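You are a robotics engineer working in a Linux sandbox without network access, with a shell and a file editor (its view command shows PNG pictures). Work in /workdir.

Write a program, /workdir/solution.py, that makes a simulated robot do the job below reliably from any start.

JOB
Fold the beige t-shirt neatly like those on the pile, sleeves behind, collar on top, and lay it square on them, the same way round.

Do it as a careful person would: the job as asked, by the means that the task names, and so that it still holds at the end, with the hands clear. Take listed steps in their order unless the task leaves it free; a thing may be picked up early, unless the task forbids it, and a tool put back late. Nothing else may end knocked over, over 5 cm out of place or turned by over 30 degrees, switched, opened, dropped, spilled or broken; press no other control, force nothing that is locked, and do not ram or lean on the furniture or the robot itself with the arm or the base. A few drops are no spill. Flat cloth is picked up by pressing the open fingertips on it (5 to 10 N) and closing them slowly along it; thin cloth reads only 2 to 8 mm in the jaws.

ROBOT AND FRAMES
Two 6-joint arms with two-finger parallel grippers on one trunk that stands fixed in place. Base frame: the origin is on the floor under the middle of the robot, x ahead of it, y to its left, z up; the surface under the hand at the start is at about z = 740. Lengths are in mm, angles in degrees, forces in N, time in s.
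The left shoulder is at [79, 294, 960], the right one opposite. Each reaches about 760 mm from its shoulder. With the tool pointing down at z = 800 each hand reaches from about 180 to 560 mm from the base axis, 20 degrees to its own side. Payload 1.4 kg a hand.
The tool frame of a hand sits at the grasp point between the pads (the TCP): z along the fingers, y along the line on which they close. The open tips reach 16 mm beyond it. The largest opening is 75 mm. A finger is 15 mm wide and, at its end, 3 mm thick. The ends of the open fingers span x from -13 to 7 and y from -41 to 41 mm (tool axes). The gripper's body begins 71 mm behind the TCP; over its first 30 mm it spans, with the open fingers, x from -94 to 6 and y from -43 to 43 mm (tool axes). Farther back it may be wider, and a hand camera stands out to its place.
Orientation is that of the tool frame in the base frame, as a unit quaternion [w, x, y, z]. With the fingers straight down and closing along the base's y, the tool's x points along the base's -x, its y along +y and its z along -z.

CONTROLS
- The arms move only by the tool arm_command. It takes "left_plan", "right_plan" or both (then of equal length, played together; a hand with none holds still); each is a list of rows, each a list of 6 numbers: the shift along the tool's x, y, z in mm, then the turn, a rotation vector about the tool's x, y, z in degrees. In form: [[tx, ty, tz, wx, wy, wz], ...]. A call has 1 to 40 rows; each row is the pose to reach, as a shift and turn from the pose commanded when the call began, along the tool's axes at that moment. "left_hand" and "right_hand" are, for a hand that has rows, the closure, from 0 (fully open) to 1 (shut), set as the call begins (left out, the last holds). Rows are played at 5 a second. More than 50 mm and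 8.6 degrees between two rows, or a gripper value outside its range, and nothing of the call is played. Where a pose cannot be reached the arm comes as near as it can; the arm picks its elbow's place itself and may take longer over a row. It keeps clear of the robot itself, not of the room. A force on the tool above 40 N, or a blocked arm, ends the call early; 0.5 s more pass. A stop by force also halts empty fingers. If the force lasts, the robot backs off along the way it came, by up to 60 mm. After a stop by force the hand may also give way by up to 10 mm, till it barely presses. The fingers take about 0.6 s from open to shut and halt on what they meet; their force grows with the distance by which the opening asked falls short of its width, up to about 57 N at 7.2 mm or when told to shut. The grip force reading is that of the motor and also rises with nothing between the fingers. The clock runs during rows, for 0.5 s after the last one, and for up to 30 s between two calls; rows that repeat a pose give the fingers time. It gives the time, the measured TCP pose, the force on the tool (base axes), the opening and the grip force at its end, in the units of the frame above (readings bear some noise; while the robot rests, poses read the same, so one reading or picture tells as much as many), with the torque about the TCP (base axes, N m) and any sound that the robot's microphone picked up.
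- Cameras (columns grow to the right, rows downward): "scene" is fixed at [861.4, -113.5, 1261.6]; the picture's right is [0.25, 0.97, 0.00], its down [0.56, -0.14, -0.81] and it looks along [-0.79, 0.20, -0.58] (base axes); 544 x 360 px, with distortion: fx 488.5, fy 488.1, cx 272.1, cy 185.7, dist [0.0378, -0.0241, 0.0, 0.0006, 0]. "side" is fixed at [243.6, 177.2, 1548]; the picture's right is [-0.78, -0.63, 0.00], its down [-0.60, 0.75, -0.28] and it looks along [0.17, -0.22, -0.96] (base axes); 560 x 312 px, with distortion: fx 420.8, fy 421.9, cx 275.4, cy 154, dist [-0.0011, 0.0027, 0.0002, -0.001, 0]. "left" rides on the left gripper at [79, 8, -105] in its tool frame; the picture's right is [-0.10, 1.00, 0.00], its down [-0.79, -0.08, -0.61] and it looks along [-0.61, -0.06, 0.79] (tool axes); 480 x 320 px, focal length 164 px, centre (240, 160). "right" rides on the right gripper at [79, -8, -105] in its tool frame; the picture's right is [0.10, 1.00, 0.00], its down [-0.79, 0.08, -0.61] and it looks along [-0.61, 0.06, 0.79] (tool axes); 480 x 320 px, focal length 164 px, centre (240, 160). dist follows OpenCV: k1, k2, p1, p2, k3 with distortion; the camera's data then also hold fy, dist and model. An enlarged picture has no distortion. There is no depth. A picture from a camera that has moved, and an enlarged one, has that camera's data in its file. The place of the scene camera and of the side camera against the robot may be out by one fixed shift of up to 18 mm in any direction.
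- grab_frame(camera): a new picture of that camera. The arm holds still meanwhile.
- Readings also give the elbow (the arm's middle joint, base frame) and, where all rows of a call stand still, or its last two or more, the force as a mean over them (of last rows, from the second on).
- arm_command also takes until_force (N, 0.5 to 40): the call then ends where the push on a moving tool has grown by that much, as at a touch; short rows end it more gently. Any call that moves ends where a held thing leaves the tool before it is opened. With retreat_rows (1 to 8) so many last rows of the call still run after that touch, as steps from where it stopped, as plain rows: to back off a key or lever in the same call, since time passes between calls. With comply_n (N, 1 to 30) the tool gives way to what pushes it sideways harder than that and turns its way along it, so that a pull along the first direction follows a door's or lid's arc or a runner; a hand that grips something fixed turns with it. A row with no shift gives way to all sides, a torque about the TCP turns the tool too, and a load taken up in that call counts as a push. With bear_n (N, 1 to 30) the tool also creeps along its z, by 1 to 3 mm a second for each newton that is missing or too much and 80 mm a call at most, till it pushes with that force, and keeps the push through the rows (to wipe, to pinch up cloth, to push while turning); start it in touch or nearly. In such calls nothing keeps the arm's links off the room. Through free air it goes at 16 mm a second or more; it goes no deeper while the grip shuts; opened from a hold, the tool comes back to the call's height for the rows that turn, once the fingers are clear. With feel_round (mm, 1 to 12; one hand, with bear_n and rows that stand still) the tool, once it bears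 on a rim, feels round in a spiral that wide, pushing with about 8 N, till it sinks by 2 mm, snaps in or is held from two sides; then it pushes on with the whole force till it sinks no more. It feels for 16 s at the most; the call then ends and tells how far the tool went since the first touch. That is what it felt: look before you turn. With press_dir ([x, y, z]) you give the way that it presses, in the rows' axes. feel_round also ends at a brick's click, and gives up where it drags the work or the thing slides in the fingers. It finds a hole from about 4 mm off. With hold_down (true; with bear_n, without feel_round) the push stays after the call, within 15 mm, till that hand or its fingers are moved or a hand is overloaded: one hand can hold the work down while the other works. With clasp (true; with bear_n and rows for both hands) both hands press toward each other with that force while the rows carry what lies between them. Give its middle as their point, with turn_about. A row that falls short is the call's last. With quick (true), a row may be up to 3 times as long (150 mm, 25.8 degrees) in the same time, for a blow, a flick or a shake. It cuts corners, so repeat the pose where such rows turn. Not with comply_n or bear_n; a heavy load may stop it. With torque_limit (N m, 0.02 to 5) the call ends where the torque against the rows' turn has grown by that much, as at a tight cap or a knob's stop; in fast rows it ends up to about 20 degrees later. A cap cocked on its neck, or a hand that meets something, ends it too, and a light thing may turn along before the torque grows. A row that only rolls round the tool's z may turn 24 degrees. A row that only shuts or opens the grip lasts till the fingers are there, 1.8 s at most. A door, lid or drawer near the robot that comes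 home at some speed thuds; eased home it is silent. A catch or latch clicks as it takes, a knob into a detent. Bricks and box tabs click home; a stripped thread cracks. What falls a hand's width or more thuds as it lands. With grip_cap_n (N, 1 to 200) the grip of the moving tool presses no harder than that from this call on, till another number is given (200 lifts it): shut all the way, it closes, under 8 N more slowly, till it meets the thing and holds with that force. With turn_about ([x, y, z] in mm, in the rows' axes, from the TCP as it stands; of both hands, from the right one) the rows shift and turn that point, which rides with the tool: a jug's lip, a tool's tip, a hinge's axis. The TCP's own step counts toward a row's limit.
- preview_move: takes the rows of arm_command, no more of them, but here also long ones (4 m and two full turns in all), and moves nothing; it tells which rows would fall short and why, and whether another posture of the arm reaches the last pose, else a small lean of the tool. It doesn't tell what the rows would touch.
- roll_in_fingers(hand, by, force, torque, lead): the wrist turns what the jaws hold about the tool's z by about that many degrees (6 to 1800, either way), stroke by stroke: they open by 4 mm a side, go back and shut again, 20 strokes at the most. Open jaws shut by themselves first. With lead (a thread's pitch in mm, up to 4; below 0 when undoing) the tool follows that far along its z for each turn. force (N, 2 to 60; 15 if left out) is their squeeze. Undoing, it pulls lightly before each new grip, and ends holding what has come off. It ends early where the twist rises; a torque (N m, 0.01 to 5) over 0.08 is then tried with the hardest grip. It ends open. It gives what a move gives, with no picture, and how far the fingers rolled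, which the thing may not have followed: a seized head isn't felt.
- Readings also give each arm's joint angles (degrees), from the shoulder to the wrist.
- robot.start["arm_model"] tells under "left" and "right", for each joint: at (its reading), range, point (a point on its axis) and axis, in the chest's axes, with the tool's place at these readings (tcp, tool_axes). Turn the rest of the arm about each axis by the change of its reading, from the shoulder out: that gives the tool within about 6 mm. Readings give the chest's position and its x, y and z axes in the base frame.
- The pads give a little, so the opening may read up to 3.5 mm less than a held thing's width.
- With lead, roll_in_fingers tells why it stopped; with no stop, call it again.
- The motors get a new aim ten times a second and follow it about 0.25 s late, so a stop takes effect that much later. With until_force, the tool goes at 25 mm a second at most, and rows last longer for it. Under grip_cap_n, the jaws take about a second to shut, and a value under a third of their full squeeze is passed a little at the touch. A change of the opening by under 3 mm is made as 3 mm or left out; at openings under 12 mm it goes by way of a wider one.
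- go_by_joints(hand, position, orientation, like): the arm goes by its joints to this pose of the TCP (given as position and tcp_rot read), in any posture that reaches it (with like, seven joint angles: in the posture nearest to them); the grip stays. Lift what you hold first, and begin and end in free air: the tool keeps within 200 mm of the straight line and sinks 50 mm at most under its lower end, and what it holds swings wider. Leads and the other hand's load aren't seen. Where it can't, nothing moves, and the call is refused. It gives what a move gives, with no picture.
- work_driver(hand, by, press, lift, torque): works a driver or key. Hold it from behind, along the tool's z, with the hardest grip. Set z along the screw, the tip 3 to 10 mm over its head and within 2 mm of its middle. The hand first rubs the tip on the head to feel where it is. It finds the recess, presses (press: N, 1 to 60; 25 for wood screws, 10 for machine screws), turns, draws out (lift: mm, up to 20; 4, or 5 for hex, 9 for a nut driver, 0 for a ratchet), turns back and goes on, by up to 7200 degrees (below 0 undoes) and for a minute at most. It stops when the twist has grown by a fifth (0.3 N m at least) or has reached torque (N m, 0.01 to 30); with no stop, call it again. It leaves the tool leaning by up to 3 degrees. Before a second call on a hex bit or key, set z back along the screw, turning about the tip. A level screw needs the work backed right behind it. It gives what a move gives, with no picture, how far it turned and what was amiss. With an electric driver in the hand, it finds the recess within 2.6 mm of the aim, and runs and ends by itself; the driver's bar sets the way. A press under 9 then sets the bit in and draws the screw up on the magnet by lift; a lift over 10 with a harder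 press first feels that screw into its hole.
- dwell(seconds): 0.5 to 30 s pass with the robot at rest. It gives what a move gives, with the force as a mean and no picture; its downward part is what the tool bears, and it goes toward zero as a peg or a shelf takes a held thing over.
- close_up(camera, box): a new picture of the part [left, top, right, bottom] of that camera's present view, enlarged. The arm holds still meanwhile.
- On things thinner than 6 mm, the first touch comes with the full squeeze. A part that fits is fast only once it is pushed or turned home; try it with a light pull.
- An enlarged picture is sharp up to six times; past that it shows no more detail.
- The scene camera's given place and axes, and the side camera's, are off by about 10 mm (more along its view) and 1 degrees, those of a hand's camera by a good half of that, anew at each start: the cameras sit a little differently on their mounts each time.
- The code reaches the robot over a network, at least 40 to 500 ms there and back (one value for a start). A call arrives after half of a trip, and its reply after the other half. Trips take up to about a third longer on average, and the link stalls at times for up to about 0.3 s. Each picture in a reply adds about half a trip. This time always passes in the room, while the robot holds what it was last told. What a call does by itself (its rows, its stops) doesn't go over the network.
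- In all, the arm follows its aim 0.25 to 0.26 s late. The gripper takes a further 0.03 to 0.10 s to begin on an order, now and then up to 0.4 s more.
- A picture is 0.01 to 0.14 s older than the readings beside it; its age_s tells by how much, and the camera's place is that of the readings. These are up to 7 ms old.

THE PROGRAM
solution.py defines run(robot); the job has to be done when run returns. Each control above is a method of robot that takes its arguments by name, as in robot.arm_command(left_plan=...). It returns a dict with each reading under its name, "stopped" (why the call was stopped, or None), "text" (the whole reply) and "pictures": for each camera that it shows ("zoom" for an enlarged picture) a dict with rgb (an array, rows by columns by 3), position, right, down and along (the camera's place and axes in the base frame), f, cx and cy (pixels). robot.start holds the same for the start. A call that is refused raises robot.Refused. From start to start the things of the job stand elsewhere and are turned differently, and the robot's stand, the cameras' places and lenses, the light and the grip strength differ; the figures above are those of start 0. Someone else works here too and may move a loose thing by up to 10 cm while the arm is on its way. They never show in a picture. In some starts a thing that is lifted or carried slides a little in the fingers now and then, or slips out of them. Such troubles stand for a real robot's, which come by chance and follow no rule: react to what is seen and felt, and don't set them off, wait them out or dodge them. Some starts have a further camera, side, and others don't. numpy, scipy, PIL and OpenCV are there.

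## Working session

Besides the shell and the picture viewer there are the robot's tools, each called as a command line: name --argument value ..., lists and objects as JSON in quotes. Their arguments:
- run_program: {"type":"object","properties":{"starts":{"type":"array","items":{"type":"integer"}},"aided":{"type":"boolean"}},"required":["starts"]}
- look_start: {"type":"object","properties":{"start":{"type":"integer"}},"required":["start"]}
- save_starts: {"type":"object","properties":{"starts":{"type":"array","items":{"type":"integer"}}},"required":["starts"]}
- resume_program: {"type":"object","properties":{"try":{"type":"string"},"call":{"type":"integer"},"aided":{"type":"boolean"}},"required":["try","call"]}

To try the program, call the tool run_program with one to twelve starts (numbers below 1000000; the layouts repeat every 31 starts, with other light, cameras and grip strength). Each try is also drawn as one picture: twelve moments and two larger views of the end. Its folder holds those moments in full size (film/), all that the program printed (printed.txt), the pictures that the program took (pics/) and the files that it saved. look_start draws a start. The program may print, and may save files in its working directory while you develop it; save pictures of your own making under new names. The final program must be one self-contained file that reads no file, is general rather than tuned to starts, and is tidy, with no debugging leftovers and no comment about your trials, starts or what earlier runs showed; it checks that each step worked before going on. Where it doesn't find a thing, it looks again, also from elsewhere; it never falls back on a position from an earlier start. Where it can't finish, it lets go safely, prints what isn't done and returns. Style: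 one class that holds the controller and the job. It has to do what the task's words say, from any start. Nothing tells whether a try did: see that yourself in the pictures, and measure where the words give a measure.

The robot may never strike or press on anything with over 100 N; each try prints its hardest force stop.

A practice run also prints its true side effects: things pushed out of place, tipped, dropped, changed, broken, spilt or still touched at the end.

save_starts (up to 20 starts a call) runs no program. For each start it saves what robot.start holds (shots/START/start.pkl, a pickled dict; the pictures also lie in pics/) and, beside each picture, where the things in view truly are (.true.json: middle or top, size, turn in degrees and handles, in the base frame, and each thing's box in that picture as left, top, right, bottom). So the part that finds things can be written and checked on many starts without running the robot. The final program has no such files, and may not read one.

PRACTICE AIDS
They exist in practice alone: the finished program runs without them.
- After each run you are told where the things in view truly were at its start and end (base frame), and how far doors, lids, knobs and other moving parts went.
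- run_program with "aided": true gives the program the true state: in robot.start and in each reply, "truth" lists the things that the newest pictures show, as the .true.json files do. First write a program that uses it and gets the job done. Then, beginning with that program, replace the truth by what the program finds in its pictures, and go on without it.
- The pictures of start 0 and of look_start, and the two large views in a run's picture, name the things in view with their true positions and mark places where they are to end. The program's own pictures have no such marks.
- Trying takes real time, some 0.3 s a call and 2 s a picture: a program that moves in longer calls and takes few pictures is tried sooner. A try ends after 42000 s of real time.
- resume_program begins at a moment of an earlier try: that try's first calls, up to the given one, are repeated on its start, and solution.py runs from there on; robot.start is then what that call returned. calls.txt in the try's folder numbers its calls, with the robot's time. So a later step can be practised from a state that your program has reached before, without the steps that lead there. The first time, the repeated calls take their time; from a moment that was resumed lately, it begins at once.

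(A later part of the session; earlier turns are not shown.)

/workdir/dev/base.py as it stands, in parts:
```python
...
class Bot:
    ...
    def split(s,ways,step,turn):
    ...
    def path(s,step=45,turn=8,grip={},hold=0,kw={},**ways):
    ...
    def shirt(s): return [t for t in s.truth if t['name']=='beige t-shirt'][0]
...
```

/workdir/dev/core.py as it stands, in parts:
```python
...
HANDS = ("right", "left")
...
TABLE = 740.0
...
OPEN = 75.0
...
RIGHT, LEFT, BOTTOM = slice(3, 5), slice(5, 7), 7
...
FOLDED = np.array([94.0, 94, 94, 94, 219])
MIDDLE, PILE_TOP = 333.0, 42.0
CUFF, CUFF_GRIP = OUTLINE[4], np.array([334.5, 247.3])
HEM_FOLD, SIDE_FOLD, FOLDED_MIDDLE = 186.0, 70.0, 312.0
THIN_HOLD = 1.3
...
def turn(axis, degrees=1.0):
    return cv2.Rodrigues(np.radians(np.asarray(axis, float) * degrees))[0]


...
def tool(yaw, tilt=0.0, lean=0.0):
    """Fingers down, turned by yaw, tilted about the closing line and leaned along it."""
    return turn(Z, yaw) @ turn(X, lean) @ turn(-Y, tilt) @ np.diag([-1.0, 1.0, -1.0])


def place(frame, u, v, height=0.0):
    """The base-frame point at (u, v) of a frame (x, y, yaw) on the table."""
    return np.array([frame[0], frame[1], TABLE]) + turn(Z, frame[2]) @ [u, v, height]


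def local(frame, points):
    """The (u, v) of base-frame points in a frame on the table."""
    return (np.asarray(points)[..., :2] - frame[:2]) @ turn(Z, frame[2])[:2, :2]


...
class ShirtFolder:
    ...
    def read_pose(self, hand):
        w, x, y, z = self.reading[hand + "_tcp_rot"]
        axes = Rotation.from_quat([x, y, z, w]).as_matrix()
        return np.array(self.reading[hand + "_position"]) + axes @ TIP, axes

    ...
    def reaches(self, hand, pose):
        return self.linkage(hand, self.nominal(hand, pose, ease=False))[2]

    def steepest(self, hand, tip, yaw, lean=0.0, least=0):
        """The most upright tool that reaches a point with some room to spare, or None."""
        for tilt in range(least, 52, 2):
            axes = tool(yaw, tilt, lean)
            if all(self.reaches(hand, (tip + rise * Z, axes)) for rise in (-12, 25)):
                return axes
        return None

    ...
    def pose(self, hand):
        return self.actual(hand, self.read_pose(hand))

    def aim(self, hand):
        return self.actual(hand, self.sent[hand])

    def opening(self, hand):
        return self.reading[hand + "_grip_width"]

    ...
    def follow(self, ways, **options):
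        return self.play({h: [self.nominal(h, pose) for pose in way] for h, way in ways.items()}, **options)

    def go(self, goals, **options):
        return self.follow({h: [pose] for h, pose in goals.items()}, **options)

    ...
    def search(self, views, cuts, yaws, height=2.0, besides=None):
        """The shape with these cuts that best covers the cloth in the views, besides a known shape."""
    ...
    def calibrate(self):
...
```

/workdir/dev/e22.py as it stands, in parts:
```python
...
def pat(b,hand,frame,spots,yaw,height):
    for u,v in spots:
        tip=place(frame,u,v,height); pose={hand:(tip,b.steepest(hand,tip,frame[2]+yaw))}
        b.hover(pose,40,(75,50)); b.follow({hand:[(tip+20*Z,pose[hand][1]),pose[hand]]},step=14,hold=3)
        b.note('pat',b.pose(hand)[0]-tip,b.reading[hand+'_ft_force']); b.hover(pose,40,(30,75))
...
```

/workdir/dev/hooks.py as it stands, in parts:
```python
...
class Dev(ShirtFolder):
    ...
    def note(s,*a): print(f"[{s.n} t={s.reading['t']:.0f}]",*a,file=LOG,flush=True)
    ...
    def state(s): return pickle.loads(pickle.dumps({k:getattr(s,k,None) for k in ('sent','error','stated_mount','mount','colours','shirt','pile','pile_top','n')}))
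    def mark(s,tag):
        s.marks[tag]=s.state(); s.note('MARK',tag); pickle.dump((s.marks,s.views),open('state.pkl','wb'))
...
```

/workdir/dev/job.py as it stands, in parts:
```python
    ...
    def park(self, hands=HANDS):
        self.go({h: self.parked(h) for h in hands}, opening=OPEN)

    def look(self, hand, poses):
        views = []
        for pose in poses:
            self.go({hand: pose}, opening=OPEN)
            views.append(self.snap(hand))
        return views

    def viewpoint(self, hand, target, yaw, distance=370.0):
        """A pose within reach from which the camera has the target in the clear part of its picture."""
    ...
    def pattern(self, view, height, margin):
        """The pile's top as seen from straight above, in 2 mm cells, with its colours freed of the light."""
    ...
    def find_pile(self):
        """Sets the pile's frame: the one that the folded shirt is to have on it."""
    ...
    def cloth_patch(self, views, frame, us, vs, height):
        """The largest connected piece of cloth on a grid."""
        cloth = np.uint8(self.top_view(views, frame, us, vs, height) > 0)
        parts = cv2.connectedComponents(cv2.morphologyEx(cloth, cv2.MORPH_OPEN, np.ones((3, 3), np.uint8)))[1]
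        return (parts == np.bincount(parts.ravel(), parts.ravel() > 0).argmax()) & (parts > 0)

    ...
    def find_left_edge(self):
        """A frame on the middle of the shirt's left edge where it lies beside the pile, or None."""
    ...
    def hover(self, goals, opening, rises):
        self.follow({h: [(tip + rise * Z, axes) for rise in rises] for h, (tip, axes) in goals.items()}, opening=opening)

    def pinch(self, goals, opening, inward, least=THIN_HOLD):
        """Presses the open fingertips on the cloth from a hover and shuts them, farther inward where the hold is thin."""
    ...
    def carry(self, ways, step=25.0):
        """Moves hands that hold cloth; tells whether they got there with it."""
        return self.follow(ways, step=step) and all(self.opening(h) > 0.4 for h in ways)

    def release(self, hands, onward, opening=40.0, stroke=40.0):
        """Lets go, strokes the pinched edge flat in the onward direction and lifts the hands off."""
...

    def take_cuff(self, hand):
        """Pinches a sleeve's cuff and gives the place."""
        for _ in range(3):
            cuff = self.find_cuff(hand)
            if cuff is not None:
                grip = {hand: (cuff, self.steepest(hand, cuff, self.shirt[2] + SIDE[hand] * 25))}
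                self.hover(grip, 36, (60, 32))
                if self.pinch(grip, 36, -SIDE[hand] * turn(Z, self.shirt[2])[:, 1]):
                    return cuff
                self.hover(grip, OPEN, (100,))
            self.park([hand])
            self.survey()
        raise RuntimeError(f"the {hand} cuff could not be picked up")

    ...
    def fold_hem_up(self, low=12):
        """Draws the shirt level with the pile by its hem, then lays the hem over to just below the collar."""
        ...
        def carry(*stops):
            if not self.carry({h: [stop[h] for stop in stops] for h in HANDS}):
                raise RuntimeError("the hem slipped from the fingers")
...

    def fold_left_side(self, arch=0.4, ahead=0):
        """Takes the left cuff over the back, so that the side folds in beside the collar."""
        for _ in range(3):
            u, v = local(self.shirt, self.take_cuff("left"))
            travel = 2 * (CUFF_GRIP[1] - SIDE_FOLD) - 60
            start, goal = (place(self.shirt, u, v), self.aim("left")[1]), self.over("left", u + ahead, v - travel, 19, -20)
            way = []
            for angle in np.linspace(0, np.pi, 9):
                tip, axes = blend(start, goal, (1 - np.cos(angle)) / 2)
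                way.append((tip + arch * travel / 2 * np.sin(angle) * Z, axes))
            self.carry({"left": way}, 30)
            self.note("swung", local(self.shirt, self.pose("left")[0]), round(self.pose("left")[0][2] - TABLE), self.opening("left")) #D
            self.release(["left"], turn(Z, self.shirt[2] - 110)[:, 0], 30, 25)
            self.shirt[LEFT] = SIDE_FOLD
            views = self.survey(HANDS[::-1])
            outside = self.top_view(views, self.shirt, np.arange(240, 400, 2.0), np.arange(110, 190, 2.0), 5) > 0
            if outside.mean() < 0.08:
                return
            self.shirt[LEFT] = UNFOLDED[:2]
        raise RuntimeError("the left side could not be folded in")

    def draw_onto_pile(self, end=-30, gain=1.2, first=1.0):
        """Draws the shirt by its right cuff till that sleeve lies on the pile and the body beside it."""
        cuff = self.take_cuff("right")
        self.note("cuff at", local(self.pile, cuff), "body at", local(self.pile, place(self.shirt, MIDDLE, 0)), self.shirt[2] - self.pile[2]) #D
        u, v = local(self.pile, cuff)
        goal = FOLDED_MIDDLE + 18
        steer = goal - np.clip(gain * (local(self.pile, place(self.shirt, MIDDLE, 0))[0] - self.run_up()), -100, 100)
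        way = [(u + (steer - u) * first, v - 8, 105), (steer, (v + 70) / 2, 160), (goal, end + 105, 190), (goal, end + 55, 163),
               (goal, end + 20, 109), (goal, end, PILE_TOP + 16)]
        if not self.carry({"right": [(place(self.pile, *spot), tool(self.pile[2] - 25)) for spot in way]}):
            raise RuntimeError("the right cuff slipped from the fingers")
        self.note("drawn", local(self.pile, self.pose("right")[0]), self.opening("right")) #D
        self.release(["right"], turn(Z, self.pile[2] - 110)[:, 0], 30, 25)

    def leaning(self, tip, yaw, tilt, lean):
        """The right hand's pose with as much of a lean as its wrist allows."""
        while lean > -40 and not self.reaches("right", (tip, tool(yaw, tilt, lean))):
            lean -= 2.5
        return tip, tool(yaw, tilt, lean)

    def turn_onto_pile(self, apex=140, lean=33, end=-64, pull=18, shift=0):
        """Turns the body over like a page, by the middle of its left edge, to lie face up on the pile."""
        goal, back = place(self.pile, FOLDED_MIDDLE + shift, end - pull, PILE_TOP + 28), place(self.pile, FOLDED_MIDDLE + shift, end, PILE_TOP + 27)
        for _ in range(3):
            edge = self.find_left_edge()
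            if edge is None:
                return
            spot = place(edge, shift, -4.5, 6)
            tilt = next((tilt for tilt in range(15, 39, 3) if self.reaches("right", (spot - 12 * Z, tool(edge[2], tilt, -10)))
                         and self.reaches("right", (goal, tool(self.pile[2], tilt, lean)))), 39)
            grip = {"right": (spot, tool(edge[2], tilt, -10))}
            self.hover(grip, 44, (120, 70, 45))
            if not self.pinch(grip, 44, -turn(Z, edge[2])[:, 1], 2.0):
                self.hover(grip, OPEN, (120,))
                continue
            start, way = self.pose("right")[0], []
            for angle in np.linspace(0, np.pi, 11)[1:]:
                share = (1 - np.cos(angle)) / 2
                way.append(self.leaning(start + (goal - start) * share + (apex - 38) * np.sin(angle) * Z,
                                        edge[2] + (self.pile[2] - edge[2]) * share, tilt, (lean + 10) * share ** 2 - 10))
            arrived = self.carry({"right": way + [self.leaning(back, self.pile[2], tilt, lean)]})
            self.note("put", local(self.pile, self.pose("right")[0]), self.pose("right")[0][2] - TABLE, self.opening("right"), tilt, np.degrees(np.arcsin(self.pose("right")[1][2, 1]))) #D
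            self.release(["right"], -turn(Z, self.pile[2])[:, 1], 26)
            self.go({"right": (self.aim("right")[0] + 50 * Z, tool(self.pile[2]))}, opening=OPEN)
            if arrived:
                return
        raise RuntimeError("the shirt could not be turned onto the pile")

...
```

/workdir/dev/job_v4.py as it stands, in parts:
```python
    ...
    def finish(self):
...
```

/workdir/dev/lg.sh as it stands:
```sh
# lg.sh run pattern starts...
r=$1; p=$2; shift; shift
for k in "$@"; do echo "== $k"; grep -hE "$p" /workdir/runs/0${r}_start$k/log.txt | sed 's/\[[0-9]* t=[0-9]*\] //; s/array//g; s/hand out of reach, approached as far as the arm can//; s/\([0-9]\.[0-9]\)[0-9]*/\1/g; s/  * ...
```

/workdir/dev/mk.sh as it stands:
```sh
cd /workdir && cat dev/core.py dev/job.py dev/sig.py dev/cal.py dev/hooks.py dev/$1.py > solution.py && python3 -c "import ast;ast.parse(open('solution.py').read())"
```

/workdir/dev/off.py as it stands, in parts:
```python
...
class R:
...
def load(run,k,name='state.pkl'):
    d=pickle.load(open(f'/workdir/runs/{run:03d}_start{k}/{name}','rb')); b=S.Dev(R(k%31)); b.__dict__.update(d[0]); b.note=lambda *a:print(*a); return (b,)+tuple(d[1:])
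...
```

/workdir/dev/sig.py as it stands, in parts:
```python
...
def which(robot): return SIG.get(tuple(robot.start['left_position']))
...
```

View /workdir/dev/a.png

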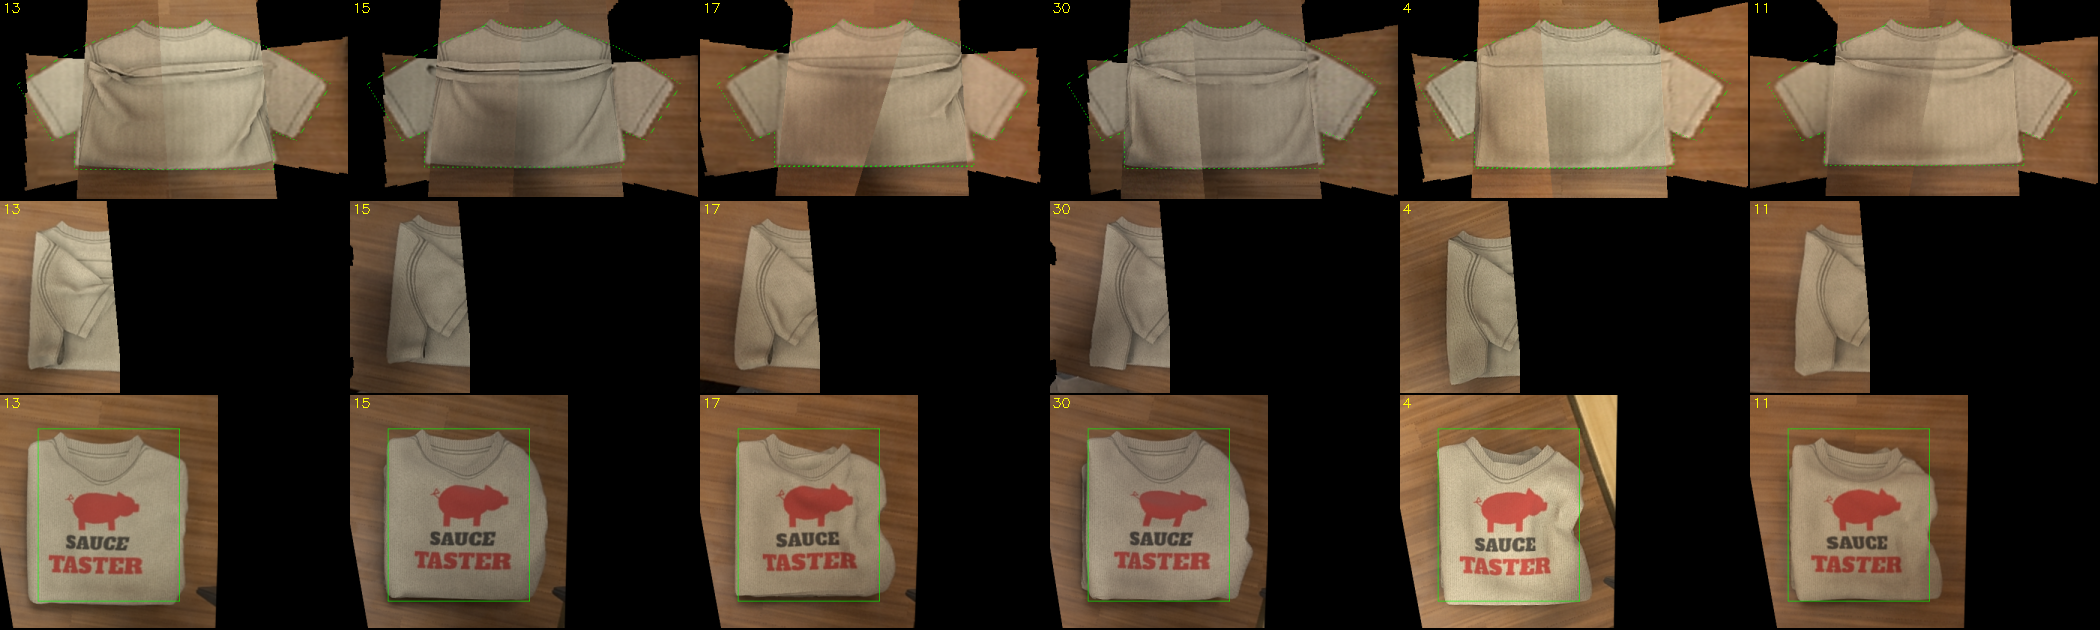

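View /workdir/dev/b.png

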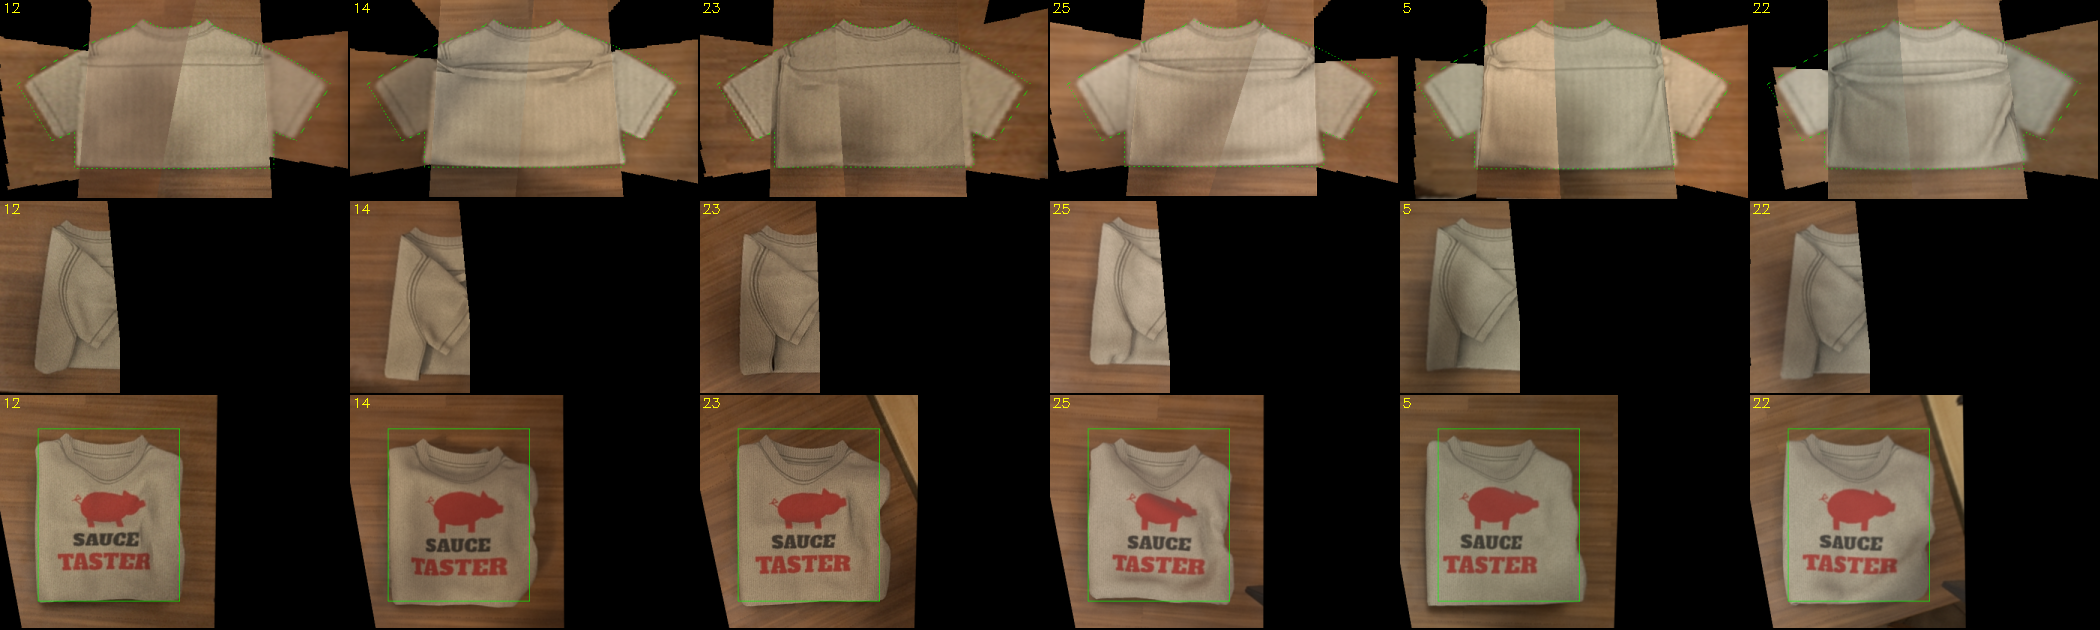

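```bash
cd /workdir && python3 - <<'E'
import cv2,glob,numpy as np
rows=[[],[]]
for k in (13,17,12,5):
    f=sorted(glob.glob(f'runs/025_start{k}/d*_final.png'))
    for r,g in zip(rows,f): im=cv2.imread(g); cv2.putText(im,str(k),(2,12),0,.45,(0,255,255),1); r.append(im)
cv2.imwrite('dev/a.png',np.vstack([np.hstack(r) for r in rows]))
E
sh dev/lg.sh 25 "\] pat" 13 12 | tr '\n' ' '; echo; sh dev/lg.sh 25 "\] put|RESULT" 13 15 17 30 4 11 12 14 23 25 5 22 | paste - - -
```

```text
== 13 pat [-1.6 0.8 6.4] [-0.4, -0.3, 1.1] pat [ 0.1 -0.6 6.3] [1.0, -0.1, 1.3] pat [2.7 0.6 6.2] [-0.1, 0.2, 2.3] pat [1.3 1. 5.7] [0.5, -0.2, 1.3] pat [ 3.2 1.8 10.2] [-0.6, -1.0, 0.4] pat [3.2 0.5 4.6] [-0.3, 0.3, 1.4] pat [ 1.8 -1.7 6.8] [-0.1, -0.5, 1.2] == 12 pat [ 2.5 -2.9 6.4] [-0.3, 0.3, 1.6] pat [ 1.7 -3.2 5.6] [-1.2, -0.4, 1.5] pat [1.5 0.6 7.7] [-0.5, -0.1, 1.2] pat [ 0.5 -2.3 8.6] [1.5, -0.8, 2.0] pat [-0.1 -0.8 8.1] [0.1, -1.1, -0.2] pat [ 1.9 -1.3 3.7] [0.0, 0.3, 2.1] pat [ 0.7 -4.1 6.9] [-0.1, -0.7, 1.7] 
== 13	put [311.2 -67.1] 74.8 4.3 39 29.0	RESULT [ 90.6 108.7 112.4 106.3 196.9] 423 [14 18] 95.0
== 15	put [309.1 -74.7] 74.9 3.8 39 24.0	RESULT [125.8 110.3 105.7 93.1 203.3] 377 [18 -4] 96.0
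== 17	put [304.8 -67.2] 61.2 3.7 27 32.7	RESULT [145.1 86.6 102.7 94.4 206.8] 402 [16 2] 96.0
== 30	put [300.7 -71.6] 72.6 4.2 39 12.4	RESULT [130.5 112. 95.1 92.3 202.6] 301 [14 -2] 92.0
== 4	put [297. -67.5] 60.3 3.8 33 32.8	RESULT [118.8 92.2 82.9 95.5 192.5] 342 [10 8] 95.0
== 11	put [296.9 -71.8] 63.0 4.8 21 32.9	RESULT [131.3 84.6 92.8 90. 201.5] 363 [14 4] 96.0
== 12	put [305.6 -69. ] 62.0 4.3 27 32.8	RESULT [ 98.9 99.6 98.1 97.4 200.9] 427 [16 8] 94.0
== 14	put [305.9 -73.1] 64.8 4.0 18 32.6	RESULT [ 94.4 107.1 89.9 91.4 192. ] 317 [10 2] 96.0
== 23	put [306. -69.5] 61.6 4.8 30 32.2	RESULT [107.4 101.9 92.8 97.8 198. ] 400 [12 10] 94.0
== 25	put [298.1 -74.8] 62.0 3.6 24 32.7	RESULT [101.9 95. 95.4 93.4 202. ] 306 [10 2] 91.0
== 5	put [301.7 -68.7] 75.0 3.4 39 28.8	RESULT [126.8 74.7 111.1 107.2 195.5] 382 [14 24] 96.0
== 22	put [302.1 -72.9] 62.9 3.7 27 33.2	RESULT [ 84.9 105.1 102.2 99.2 195.4] 314 [14 12] 95.0
```

View /workdir/dev/a.png

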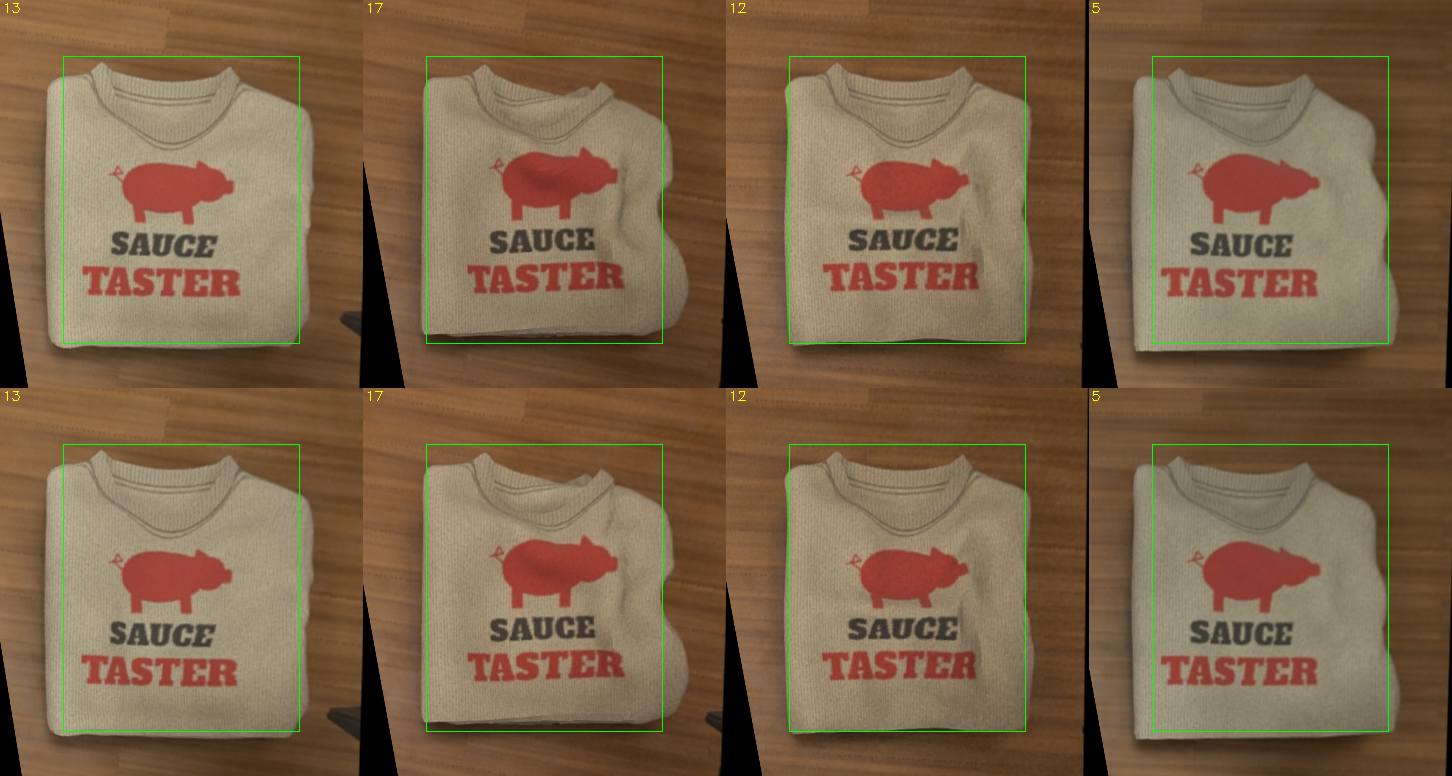

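```bash
cd /workdir && cat > dev/wid.py <<'E'
# wid.py runs : measures the final close-up (0.8 mm cells, pile box at v=+-94.5)
import re,glob,sys,cv2,numpy as np
num=lambda s:[float(x) for x in re.findall(r'-?\d+\.?\d*',s)]
def measure(f):
    im=cv2.imread(f); g=(im[...,1]>250)&(im[...,0]<5); im=cv2.inpaint(im,np.uint8(g),2,cv2.INPAINT_TELEA)
    b,gr,r=np.log(cv2.GaussianBlur(np.float32(im),(0,0),1.2)+2).transpose(2,0,1); t=r-1.25*gr+.25*b
    c=np.median(t[90:130,100:130]); w=np.median(t[10:35,60:300]); ref=np.median(gr[150:320,85:105])
    m=np.uint8((t<(c+w)/2)&(gr>ref-.62)); m[130:310,130:250]=1; m=cv2.morphologyEx(m,cv2.MORPH_OPEN,np.ones((5,5)))
    n,l=cv2.connectedComponents(m); m=np.uint8(l==l[200,180]); cs=cv2.findContours(m,cv2.RETR_EXTERNAL,cv2.CHAIN_APPROX_NONE)[0]; cv2.drawContours(m,cs,-1,1,-1)
    y,x=np.nonzero(m); u,v=475-.8*y-315,145-.8*x
    rows=[k for k in range(m.shape[0]) if -85<160-.8*k<60 and m[k].any()]; R=np.array([145-.8*np.nonzero(m[k])[0].max() for k in rows]); Lf=np.array([145-.8*np.nonzero(m[k])[0].min() for k in rows])
    return dict(near=u.min(),far=u.max(),left=v.max(),right=v.min(),rmed=np.median(R),rin=R.max(),lmed=np.median(Lf),fill=m.sum()*.64/np.ptp(u)/np.ptp(v))
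if __name__=='__main__':
  for run in sys.argv[1:]:
    for f in sorted(glob.glob(f'/workdir/runs/0{run}_start*/log.txt'),key=lambda f:int(re.search(r'start(\d+)',f)[1])):
      L=open(f).read().split('\n'); g=lambda k:next((num(l.split(k,1)[1]) for l in L[::-1] if k in l),None)
      e,p,o=g('] left edge'),g('] put'),g('ONPILE'); P=sorted(glob.glob(f[:-7]+'d*_final.png'))
      if not(e and o and P): print(run,f[14:26],'-'); continue
      r=[num(l.split('refit')[1]) for l in L if '] refit' in l][-1]; m=measure(P[-1]); s=g('] swung')
      print(run,re.search(r'start(\d+)',f)[1].rjust(3),'fold %3.0f swung %4.0f edge %3.0f %3.0f %5.1f put %3.0f %3.0f lean %2.0f'%(r[5]*.27+r[6]*.73,s[1],e[0],e[1],e[4],p[0],p[1],p[-1]),'| u %4.0f %3.0f  left %3.0f right %4.0f (med %4.0f in %4.0f) W %3.0f L %3.0f fill %.2f'%(m['near'],m['far'],m['left'],m['right'],m['rmed'],m['rin'],m['left']-m['right'],m['far']-m['near'],m['fill']),'neck %3.0f %3.0f top %2.0f'%tuple(o[8:11]))
E
python3 dev/wid.py 23 25
```

```text
23  33 fold  73 swung  -52 edge 318 263  -3.0 put 320 -69 lean 33 | u -113 114  left  99 right -100 (med  -92 in  -85) W 198 L 227 fill 0.89 neck 107   0 top 44
23  35 fold  68 swung  -50 edge 334 260 -10.6 put 318 -71 lean 32 | u -110 111  left  99 right  -97 (med  -89 in  -81) W 196 L 222 fill 0.91 neck 117  11 top 56
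23  38 fold  75 swung  -50 edge 314 274   1.8 put 317 -65 lean 33 | u -118 110  left 101 right -109 (med  -94 in  -88) W 210 L 228 fill 0.88 neck 111   4 top 38
23  39 fold  78 swung  -51 edge 316 267   1.2 put 316 -70 lean 32 | u -116 110  left 103 right -109 (med -101 in  -89) W 212 L 226 fill 0.90 neck 111   2 top 41
23  41 fold  70 swung  -55 edge 319 247   2.0 put 302 -70 lean 33 | u -109 116  left  92 right -113 (med -106 in  -95) W 206 L 225 fill 0.90 neck 116 -11 top 47
23  42 fold  71 swung  -54 edge 342 250 -11.2 put 302 -68 lean 33 | u -109 110  left  95 right -102 (med  -97 in  -89) W 197 L 219 fill 0.90 neck 115   0 top 44
23  43 fold  71 swung  -56 edge 344 264  -9.2 put 303 -66 lean 33 | u -110 114  left  99 right -101 (med  -98 in  -85) W 201 L 223 fill 0.91 neck 117   8 top 39
23  44 fold  74 swung  -44 edge 330 279 -10.6 put 312 -70 lean 27 | u -126 128  left 103 right -109 (med -101 in  -81) W 213 L 254 fill 0.81 neck 116  20 top 35
23  45 fold  70 swung  -55 edge 335 262  -9.6 put 302 -69 lean 32 | u -110 113  left  97 right -107 (med -105 in  -92) W 204 L 222 fill 0.88 neck 104  -3 top 48
23  48 fold  69 swung  -55 edge 337 257 -14.0 put 304 -68 lean 33 | u -111 117  left  99 right  -91 (med  -84 in  -73) W 190 L 228 fill 0.87 neck 121  19 top 48
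23  50 fold  74 swung  -57 edge 314 255  -1.2 put 316 -71 lean 32 | u -110 108  left  97 right  -93 (med  -91 in  -84) W 190 L 218 fill 0.92 neck 107  -6 top 39
23  61 fold  68 swung  -49 edge 338 278 -18.2 put 319 -68 lean 14 | u -115 117  left 108 right -119 (med -112 in  -72) W 227 L 232 fill 0.84 neck 123  18 top 34
25   4 fold  73 swung  -48 edge 303 262   0.2 put 297 -68 lean 33 | u -120 103  left  95 right -109 (med  -97 in  -85) W 205 L 223 fill 0.86 neck  90   1 top 42
25   5 fold  85 swung  -49 edge 319 290  -4.4 put 302 -69 lean 29 | u -121 105  left 112 right -103 (med  -91 in  -82) W 215 L 226 fill 0.88 neck 106  19 top 36
25  11 fold  77 swung  -53 edge 313 262  -4.8 put 297 -72 lean 33 | u -114 102  left  93 right -109 (med -101 in  -85) W 202 L 217 fill 0.87 neck  94  -1 top 45
25  12 fold  82 swung  -54 edge 319 271  -7.0 put 306 -69 lean 33 | u -117 109  left  99 right -101 (med  -97 in  -93) W 200 L 226 fill 0.91 neck 108   3 top 36
25  13 fold  91 swung  -48 edge 316 290  -2.8 put 311 -67 lean 29 | u -119 110  left 111 right -105 (med -101 in  -99) W 215 L 229 fill 0.92 neck 109   8 top 35
25  14 fold  77 swung  -55 edge 308 271  -6.5 put 306 -73 lean 33 | u -123 101  left 101 right -105 (med -102 in  -98) W 206 L 224 fill 0.87 neck  95  -4 top 40
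25  15 fold  79 swung  -53 edge 327 270  -4.8 put 309 -75 lean 24 | u -112 114  left 101 right -118 (med -114 in -104) W 219 L 226 fill 0.90 neck 110  -9 top 41
25  17 fold  81 swung  -53 edge 322 274  -7.1 put 305 -67 lean 33 | u -108 108  left 100 right -114 (med -102 in  -93) W 214 L 216 fill 0.86 neck  97  -5 top 43
25  22 fold  80 swung  -49 edge 311 276  -5.8 put 302 -73 lean 33 | u -120 107  left 103 right -101 (med  -97 in  -87) W 203 L 227 fill 0.90 neck 104  10 top 38
25  23 fold  76 swung  -46 edge 311 272  -1.4 put 306 -70 lean 32 | u -122 106  left  96 right -109 (med -106 in  -94) W 205 L 228 fill 0.89 neck  98   7 top 40
25  25 fold  73 swung  -58 edge 325 266  -5.7 put 298 -75 lean 33 | u -119 102  left  95 right -100 (med  -93 in  -86) W 195 L 221 fill 0.88 neck  99   0 top 42
25  30 fold  81 swung  -45 edge 324 260  -7.6 put 301 -72 lean 12 | u -113 111  left 104 right -125 (med -118 in -104) W 229 L 224 fill 0.88 neck 107   0 top 39
```

```bash
cd /workdir && cat dev/off.py | head -20; cat > dev/chk.py <<'E'
import sys,glob,re,pickle,numpy as np,cv2
sys.path.insert(0,'/workdir/dev')
src=open('/workdir/dev/core.py').read()+open('/workdir/dev/job.py').read(); exec(src)
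np.set_printoptions(precision=2,suppress=True,linewidth=200)
ims=[]
for run in sys.argv[1:]:
  for f in sorted(glob.glob(f'/workdir/runs/0{run}_start*/state.pkl'),key=lambda f:int(re.search(r'start(\d+)',f)[1])):
    marks,views=pickle.load(open(f,'rb'))
    if 'end' not in marks: continue
    b=ShirtFolder.__new__(ShirtFolder); b.__dict__.update(marks['end']); b.base={'right':np.array([79.,-294,960]),'left':np.array([79.,294,960])}
    V=views['result']; out=[]
    now=b.pattern(V[-1],PILE_TOP+28,40); T=b.pile_top
    sc=cv2.matchTemplate(now,T,cv2.TM_CCOEFF_NORMED); i,j=np.unravel_index(sc.argmax(),sc.shape)
    al=now[i:i+T.shape[0],j:j+T.shape[1]]; q=[]
    for a in (slice(3,28),slice(48,80)):
        for c in (slice(8,38),slice(38,68)):
            q.append(cv2.matchTemplate(np.ascontiguousarray(al[a.start-3:a.stop+3,c.start-4:c.stop+4]),np.ascontiguousarray(T[a,c]),cv2.TM_CCOEFF_NORMED).max())
    pile=b.pile; b.pile=None; us,vs=np.arange(150,480.),np.arange(-160,160.)
    ext=[]
    for vv in (V[-1:],V):
        p=np.argwhere(b.cloth_patch(vv,pile,us,vs,PILE_TOP+15))+[us[0]-315,vs[0]]; ext.append(np.r_[p.min(0),p.max(0)].astype(int))
    print(run,re.search(r'start(\d+)',f)[1].rjust(3),'%.2f'%sc.max(),2*i-40,2*j-40,np.array(q),*ext)
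    n=lambda x:np.uint8(np.clip((x-np.median(x))*150+80,0,255))[::-1,::-1]; ims.append(np.vstack([n(T),n(al)]))
cv2.imwrite('/workdir/dev/a.png',np.hstack(ims))
E
python3 dev/chk.py 23 25
```

```text
# offline helpers: a controller restored from a saved state
import sys,pickle,os; sys.path.insert(0,'/workdir/dev'); sys.path.insert(0,'/workdir')
import numpy as np,cv2
np.set_printoptions(precision=1,suppress=True,linewidth=220)
os.makedirs('/tmp/fake',exist_ok=True); os.chdir('/tmp/fake')
import solution as S
os.chdir('/workdir')
class R:
    def __init__(s,k): s.start=pickle.load(open(f'/workdir/shots/{k}/start.pkl','rb'))
def load(run,k,name='state.pkl'):
    d=pickle.load(open(f'/workdir/runs/{run:03d}_start{k}/{name}','rb')); b=S.Dev(R(k%31)); b.__dict__.update(d[0]); b.note=lambda *a:print(*a); return (b,)+tuple(d[1:])
def tile(ims,cols,out='dev/a.png',sc=1):
    ims=[cv2.resize(i,None,fx=sc,fy=sc,interpolation=cv2.INTER_AREA) for i in ims]
    h=max(i.shape[0] for i in ims); w=max(i.shape[1] for i in ims); ims=[np.pad(i,((0,h-i.shape[0]+2),(0,w-i.shape[1]+2),(0,0))) for i in ims]
    while len(ims)%cols: ims.append(ims[0]*0)
    cv2.imwrite('/workdir/'+out,np.vstack([np.hstack(ims[i:i+cols]) for i in range(0,len(ims),cols)])[:,:,::-1])
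23  33 0.93 22 8 [0.97 0.93 0.98 0.99] [-114 -100  119  100] [-114 -101  116  100]
23  35 0.91 28 8 [0.36 0.95 0.98 0.99] [-110 -101  115   98] [-110 -101  120   98]
23  38 0.95 16 8 [0.95 0.92 0.99 0.99] [-120 -113  116  100] [-119 -107  115  101]
23  39 0.97 16 6 [0.96 0.95 0.99 0.99] [-117 -113  116  102] [-116 -113  116  102]
23  41 0.95 24 -10 [0.88 0.9  0.99 0.98] [-113 -116  121   93] [-111 -115  120   86]
23  42 0.97 26 -2 [0.96 0.93 0.99 1.  ] [-107 -106  117   93] [-107 -107  114   92]
23  43 0.97 26 4 [0.96 0.95 0.98 0.99] [-108 -107  120   99] [-108 -108  122   99]
23  44 0.92 22 6 [0.92 0.91 0.97 0.98] [-125 -113  132  103] [-127 -111  131  103]
23  45 0.95 22 2 [0.94 0.94 0.99 0.99] [-115 -108  115   98] [-114 -110  115   98]
23  48 0.91 34 6 [0.95 0.91 0.96 0.99] [-113  -95  122   98] [-113  -93  123   97]
23  50 0.94 16 2 [0.96 0.95 0.97 0.99] [-111  -99  114   95] [-111 -102  114   94]
23  61 0.87 34 0 [0.85 0.88 0.97 0.99] [-116 -123  122  107] [-116 -121  119  107]
25   4 0.96 10 8 [0.95 0.93 0.98 1.  ] [-122 -112  107   97] [-122 -111  105   96]
25   5 0.96 12 24 [0.96 0.95 0.99 1.  ] [-122 -105  111  111] [-122 -100  110  111]
25  11 0.96 14 4 [0.95 0.95 0.99 0.99] [-115 -115  109   92] [-115 -112  107   92]
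25  12 0.94 16 8 [0.94 0.95 0.98 1.  ] [-118 -103  114  100] [-117 -102  114  100]
25  13 0.95 14 18 [0.94 0.94 0.99 0.99] [-121 -112  116  109] [-120 -109  115  110]
25  14 0.96 10 2 [0.95 0.95 0.99 0.99] [-127 -111  107   93] [-128 -107  106   93]
25  15 0.96 18 -4 [0.94 0.96 0.99 0.99] [-113 -121  119  100] [-116 -118  115   99]
25  17 0.96 16 2 [0.93 0.95 0.98 0.99] [-109 -121  113   98] [-111 -120  111   98]
25  22 0.96 14 12 [0.94 0.93 0.99 1.  ] [-123 -107  114  103] [-122 -102  113  103]
25  23 0.94 12 10 [0.94 0.93 0.96 1.  ] [-123 -112  109   97] [-123 -106  107   97]
25  25 0.91 10 4 [0.92 0.95 0.99 0.97] [-120 -102  108   97] [-121 -100  109   97]
25  30 0.92 14 -2 [0.94 0.94 0.98 0.98] [-116 -126  116  100] [-118 -123  110  100]
```

View /workdir/dev/a.png

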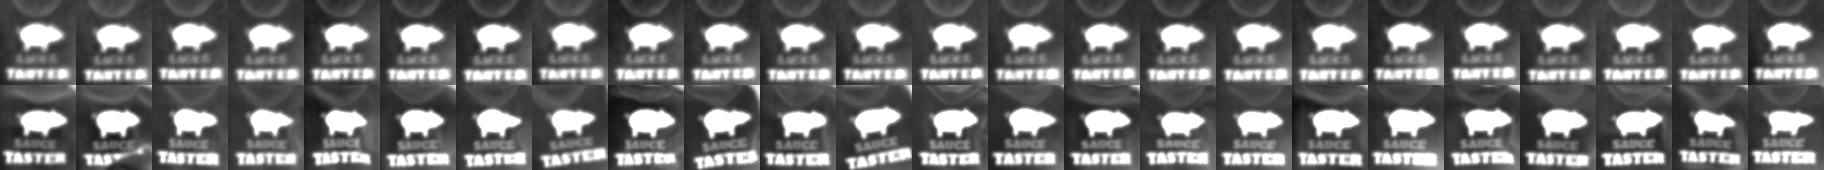

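```bash
cd /workdir && cp dev/job.py dev/job_v7.py && python3 - <<'E'
c=open('dev/core.py').read(); j=open('dev/job.py').read()
def rep(s,a,b):
    assert s.count(a)==1,(s.count(a),a); return s.replace(a,b)
j=rep(j,'''    def take_cuff(self, hand):''','''    def pat(self, hand, spots):
        """Presses the open fingertips lightly on each spot within reach, to flatten the folds there."""
        way = []
        for tip in spots:
            out = tip - self.base[hand]
            axes = self.steepest(hand, tip, np.degrees(np.arctan2(out[1], out[0])))
            if axes is not None:
                way += [(tip + rise * Z, axes) for rise in (65, 20, 5, -8, -8, 20, 65)]
        if way and not self.follow({hand: way}, opening=50, step=30):
            self.go({hand: (self.pose(hand)[0] + 70 * Z, self.pose(hand)[1])})

    def take_cuff(self, hand):''')
j=rep(j,"def fold_left_side(self, arch=0.4, ahead=0):","def fold_left_side(self, arch=0.4, ahead=-6, fold=SIDE_FOLD):")
j=rep(j,"travel = 2 * (CUFF_GRIP[1] - SIDE_FOLD) - 60","travel = 2 * (CUFF_GRIP[1] - fold) - 45")
j=rep(j,'''            self.shirt[LEFT] = SIDE_FOLD
''','''            self.pat("left", [place(self.shirt, u, 25, 10) for u in (290, 232)])
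            self.shirt[LEFT] = SIDE_FOLD
''')
j=rep(j,"def draw_onto_pile(self, end=-30, gain=1.2, first=1.0)","def draw_onto_pile(self, end=-32, gain=1.2, first=0.85)")
a=j.index("    def turn_onto_pile("); j=j[:a]+'''    def turning_grip(self, spot, yaw, goal, lean):
        """The tilt, and the yaw at the goal, with which the right hand can take the edge and lay it down leaning."""
        for tilt, twist in [(tilt, 0) for tilt in range(15, 40, 3)] + [(39, twist) for twist in (4, 8, 12, 16)]:
            if (self.reaches("right", (spot - 12 * Z, tool(yaw, tilt, -10)))
                    and self.reaches("right", (goal, tool(self.pile[2] - twist, tilt, lean)))):
                break
        return tilt, self.pile[2] - twist

    def turn_onto_pile(self, apex=145, lean=33, end=-64, far=-76, shift=-7, high=27):
        """Turns the body over like a page, by the middle of its left edge, to lie face up on the pile."""
        goal, back = place(self.pile, FOLDED_MIDDLE + shift, far, PILE_TOP + high + 1), place(self.pile, FOLDED_MIDDLE + shift, end, PILE_TOP + high)
        for _ in range(3):
            edge = self.find_left_edge()
            if edge is None:
                return
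            spot = place(edge, shift, -4.5, 6)
            tilt, yaw = self.turning_grip(spot, edge[2], goal, lean)
            grip = {"right": (spot, tool(edge[2], tilt, -10))}
            self.hover(grip, 44, (120, 70, 45))
            if not self.pinch(grip, 44, -turn(Z, edge[2])[:, 1], 2.0):
                self.hover(grip, OPEN, (120,))
                continue
            start, way = self.pose("right")[0], []
            for angle in np.linspace(0, np.pi, 11)[1:]:
                share = (1 - np.cos(angle)) / 2
                way.append(self.leaning(start + (goal - start) * share + (apex - 38) * np.sin(angle) * Z,
                                        edge[2] + (yaw - edge[2]) * share, tilt, (lean + 10) * share ** 2 - 10))
            arrived = self.carry({"right": way + [self.leaning(back, yaw, tilt, lean)]})
            self.note("put", local(self.pile, self.pose("right")[0]), self.pose("right")[0][2] - TABLE, self.opening("right"), tilt, round(self.pile[2] - yaw), np.degrees(np.arcsin(self.pose("right")[1][2, 1]))) #D
            self.release(["right"], -turn(Z, self.pile[2])[:, 1], 26)
            self.go({"right": (self.aim("right")[0] + 50 * Z, tool(self.pile[2]))}, opening=OPEN)
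            if arrived:
                return
        raise RuntimeError("the shirt could not be turned onto the pile")

    def smooth(self):
        self.pat("right", [place(self.pile, FOLDED_MIDDLE + u, v, PILE_TOP + 14)
                           for u, v in ((0, -50), (-72, -50), (-72, 50), (0, 50), (66, 50), (66, -50))])

    def flaws(self):
        """What is amiss with the shirt on the pile, judged by its outline and by the look of the pile's former top."""
        pile, self.pile = self.pile, None
        views = self.look("right", [self.viewpoint("right", place(pile, MIDDLE - 8, 0, PILE_TOP + 20), pile[2] - 90, 340)])
        us, vs = np.arange(-165.0, 165), np.arange(-160.0, 160)
        cloth = np.argwhere(self.cloth_patch(views, pile, us + PILE_MIDDLE, vs, PILE_TOP + 15)) + [us[0], vs[0]]
        self.pile = pile
        self.views["result"] = views #D
        if not len(cloth):
            return ["the shirt is not seen on the pile"]
        beyond = np.array([-cloth.min(0), cloth.max(0)]) - PILE_SIZE / 2
        top = self.pattern(views[0], PILE_TOP + 28, 48)
        u, v = np.unravel_index(cv2.matchTemplate(top[4:-4, 4:-4], self.pile_top, cv2.TM_CCOEFF_NORMED).argmax(), (41, 41))
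        likeness = min(cv2.matchTemplate(top[u + a:u + a + 38, v + b:v + b + 38], self.pile_top[a:a + 30, b:b + 30],
                                         cv2.TM_CCOEFF_NORMED).max() for a in (2, 48) for b in (8, 38))
        self.note("RESULT", beyond.ravel(), 2 * u - 40, 2 * v - 40, round(float(likeness), 2) * 100) #D
        return [text for amiss, text in (
            (beyond.max() > 25, "the shirt juts out over the pile"),
            (beyond.sum(0).max() > 28, "the shirt is folded larger than those on the pile"),
            (likeness < 0.7, "the shirt's front does not lie flat on top"),
            (abs(2 * v - 40) > 28, "the collar is off the middle")) if amiss]

    def let_go(self):
        """Lays down whatever is held and takes both hands away."""
        for hand in HANDS:
            self.sent[hand] = self.read_pose(hand)
        holding = {h: self.pose(h) for h in HANDS if self.opening(h) < 10}
        if holding:
            self.go({h: (np.r_[tip[:2], min(tip[2], TABLE + PILE_TOP + 30)], axes) for h, (tip, axes) in holding.items()}, step=25)
        self.grip(HANDS, 40, hold=3)
        self.go({h: (np.r_[self.pose(h)[0][:2], max(self.pose(h)[0][2], 900)], self.pose(h)[1]) for h in HANDS})
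        self.park()

    def work(self):
        try:
            self.calibrate()
            self.find_pile()
            self.park()
            self.mark("start") #D
            self.fold_hem_up(**self.half) #D
            self.mark("half") #D
            self.fold_left_side(**self.side) #D
            self.find_pile()
            self.mark("left") #D
            self.draw_onto_pile(**self.draw) #D
            self.mark("drawn") #D
            self.turn_onto_pile(**self.flip) #D
            self.mark("turned") #D
            self.smooth()
            flaws = self.flaws()
            self.finish() #D
            self.mark("end") #D
        except (RuntimeError, self.robot.Refused) as trouble:
            flaws = [str(trouble)]
        self.let_go()
        print("Not done: " + "; ".join(flaws) + "." if flaws else "Done: the shirt lies folded on the pile.")
        self.note("VERDICT", flaws) #D
'''
c=rep(c,"MIDDLE, PILE_TOP = 333.0, 42.0","MIDDLE, PILE_MIDDLE, PILE_TOP, PILE_SIZE = 333.0, 315.0, 42.0, np.array([229.0, 189.0])")
c=rep(c,"186.0, 70.0, 312.0","186.0, 64.0, 312.0")
open('dev/core.py','w').write(c); open('dev/job.py','w').write(j)
E
cat > dev/e23.py <<'E'
STARTS=[13,15,17,30,4,7,18,20,21,24,26,29]
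def run(robot):
    b=Dev(robot); k=which(robot); i=STARTS.index(k) if k in STARTS else int(robot.start['left_position'][0]*10)%12
    b.half=dict(); b.side=dict(fold=[66,58][i%2]); b.draw=dict(); b.flip=dict(high=[27,35][(i//2)%2],end=[-63,-68][(i//4+i)%2])
    b.note('VARIANT',k,b.half,b.side,b.draw,b.flip)
    try: b.work()
    except Exception as e:
        import traceback; b.note(traceback.format_exc())
E
sh dev/mk.sh e23; python3 dev/fake.py 13 | tail -3; cat > dev/t5.py <<'E'
import sys,pickle; sys.path.insert(0,'/workdir/dev')
from off import *
for run,k in((23,35),(25,12),(25,30),(23,61)):
    marks,views=pickle.load(open(f'/workdir/runs/{run:03d}_start{k}/state.pkl','rb')); b=S.Dev(R(k%31)); b.__dict__.update(marks['end']); b.note=print
    v=views['result'][-1]; b.look=lambda *a:[v]; print(k,b.flaws())
E
python3 dev/t5.py
```

```text
[95 t=127] refit [ 231.3 -110.4   14.6  400.   400.   400.   400.   159.8] 390
[98 t=130] VERDICT ['the hem did not come to lie below the collar']

RESULT [-4.5  7.5  0.5  2.5] 28 8 45.0
35 ["the shirt's front does not lie flat on top"]
RESULT [ 3.5  8.5 -0.5  5.5] 16 8 94.0
12 []
RESULT [ 0.5 31.5  2.5  5.5] 14 -2 94.0
30 ['the shirt juts out over the pile', 'the shirt is folded larger than those on the pile']
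RESULT [ 0.5 29.5  7.5 11.5] 36 -2 87.0
61 ['the shirt juts out over the pile', 'the shirt is folded larger than those on the pile']
```

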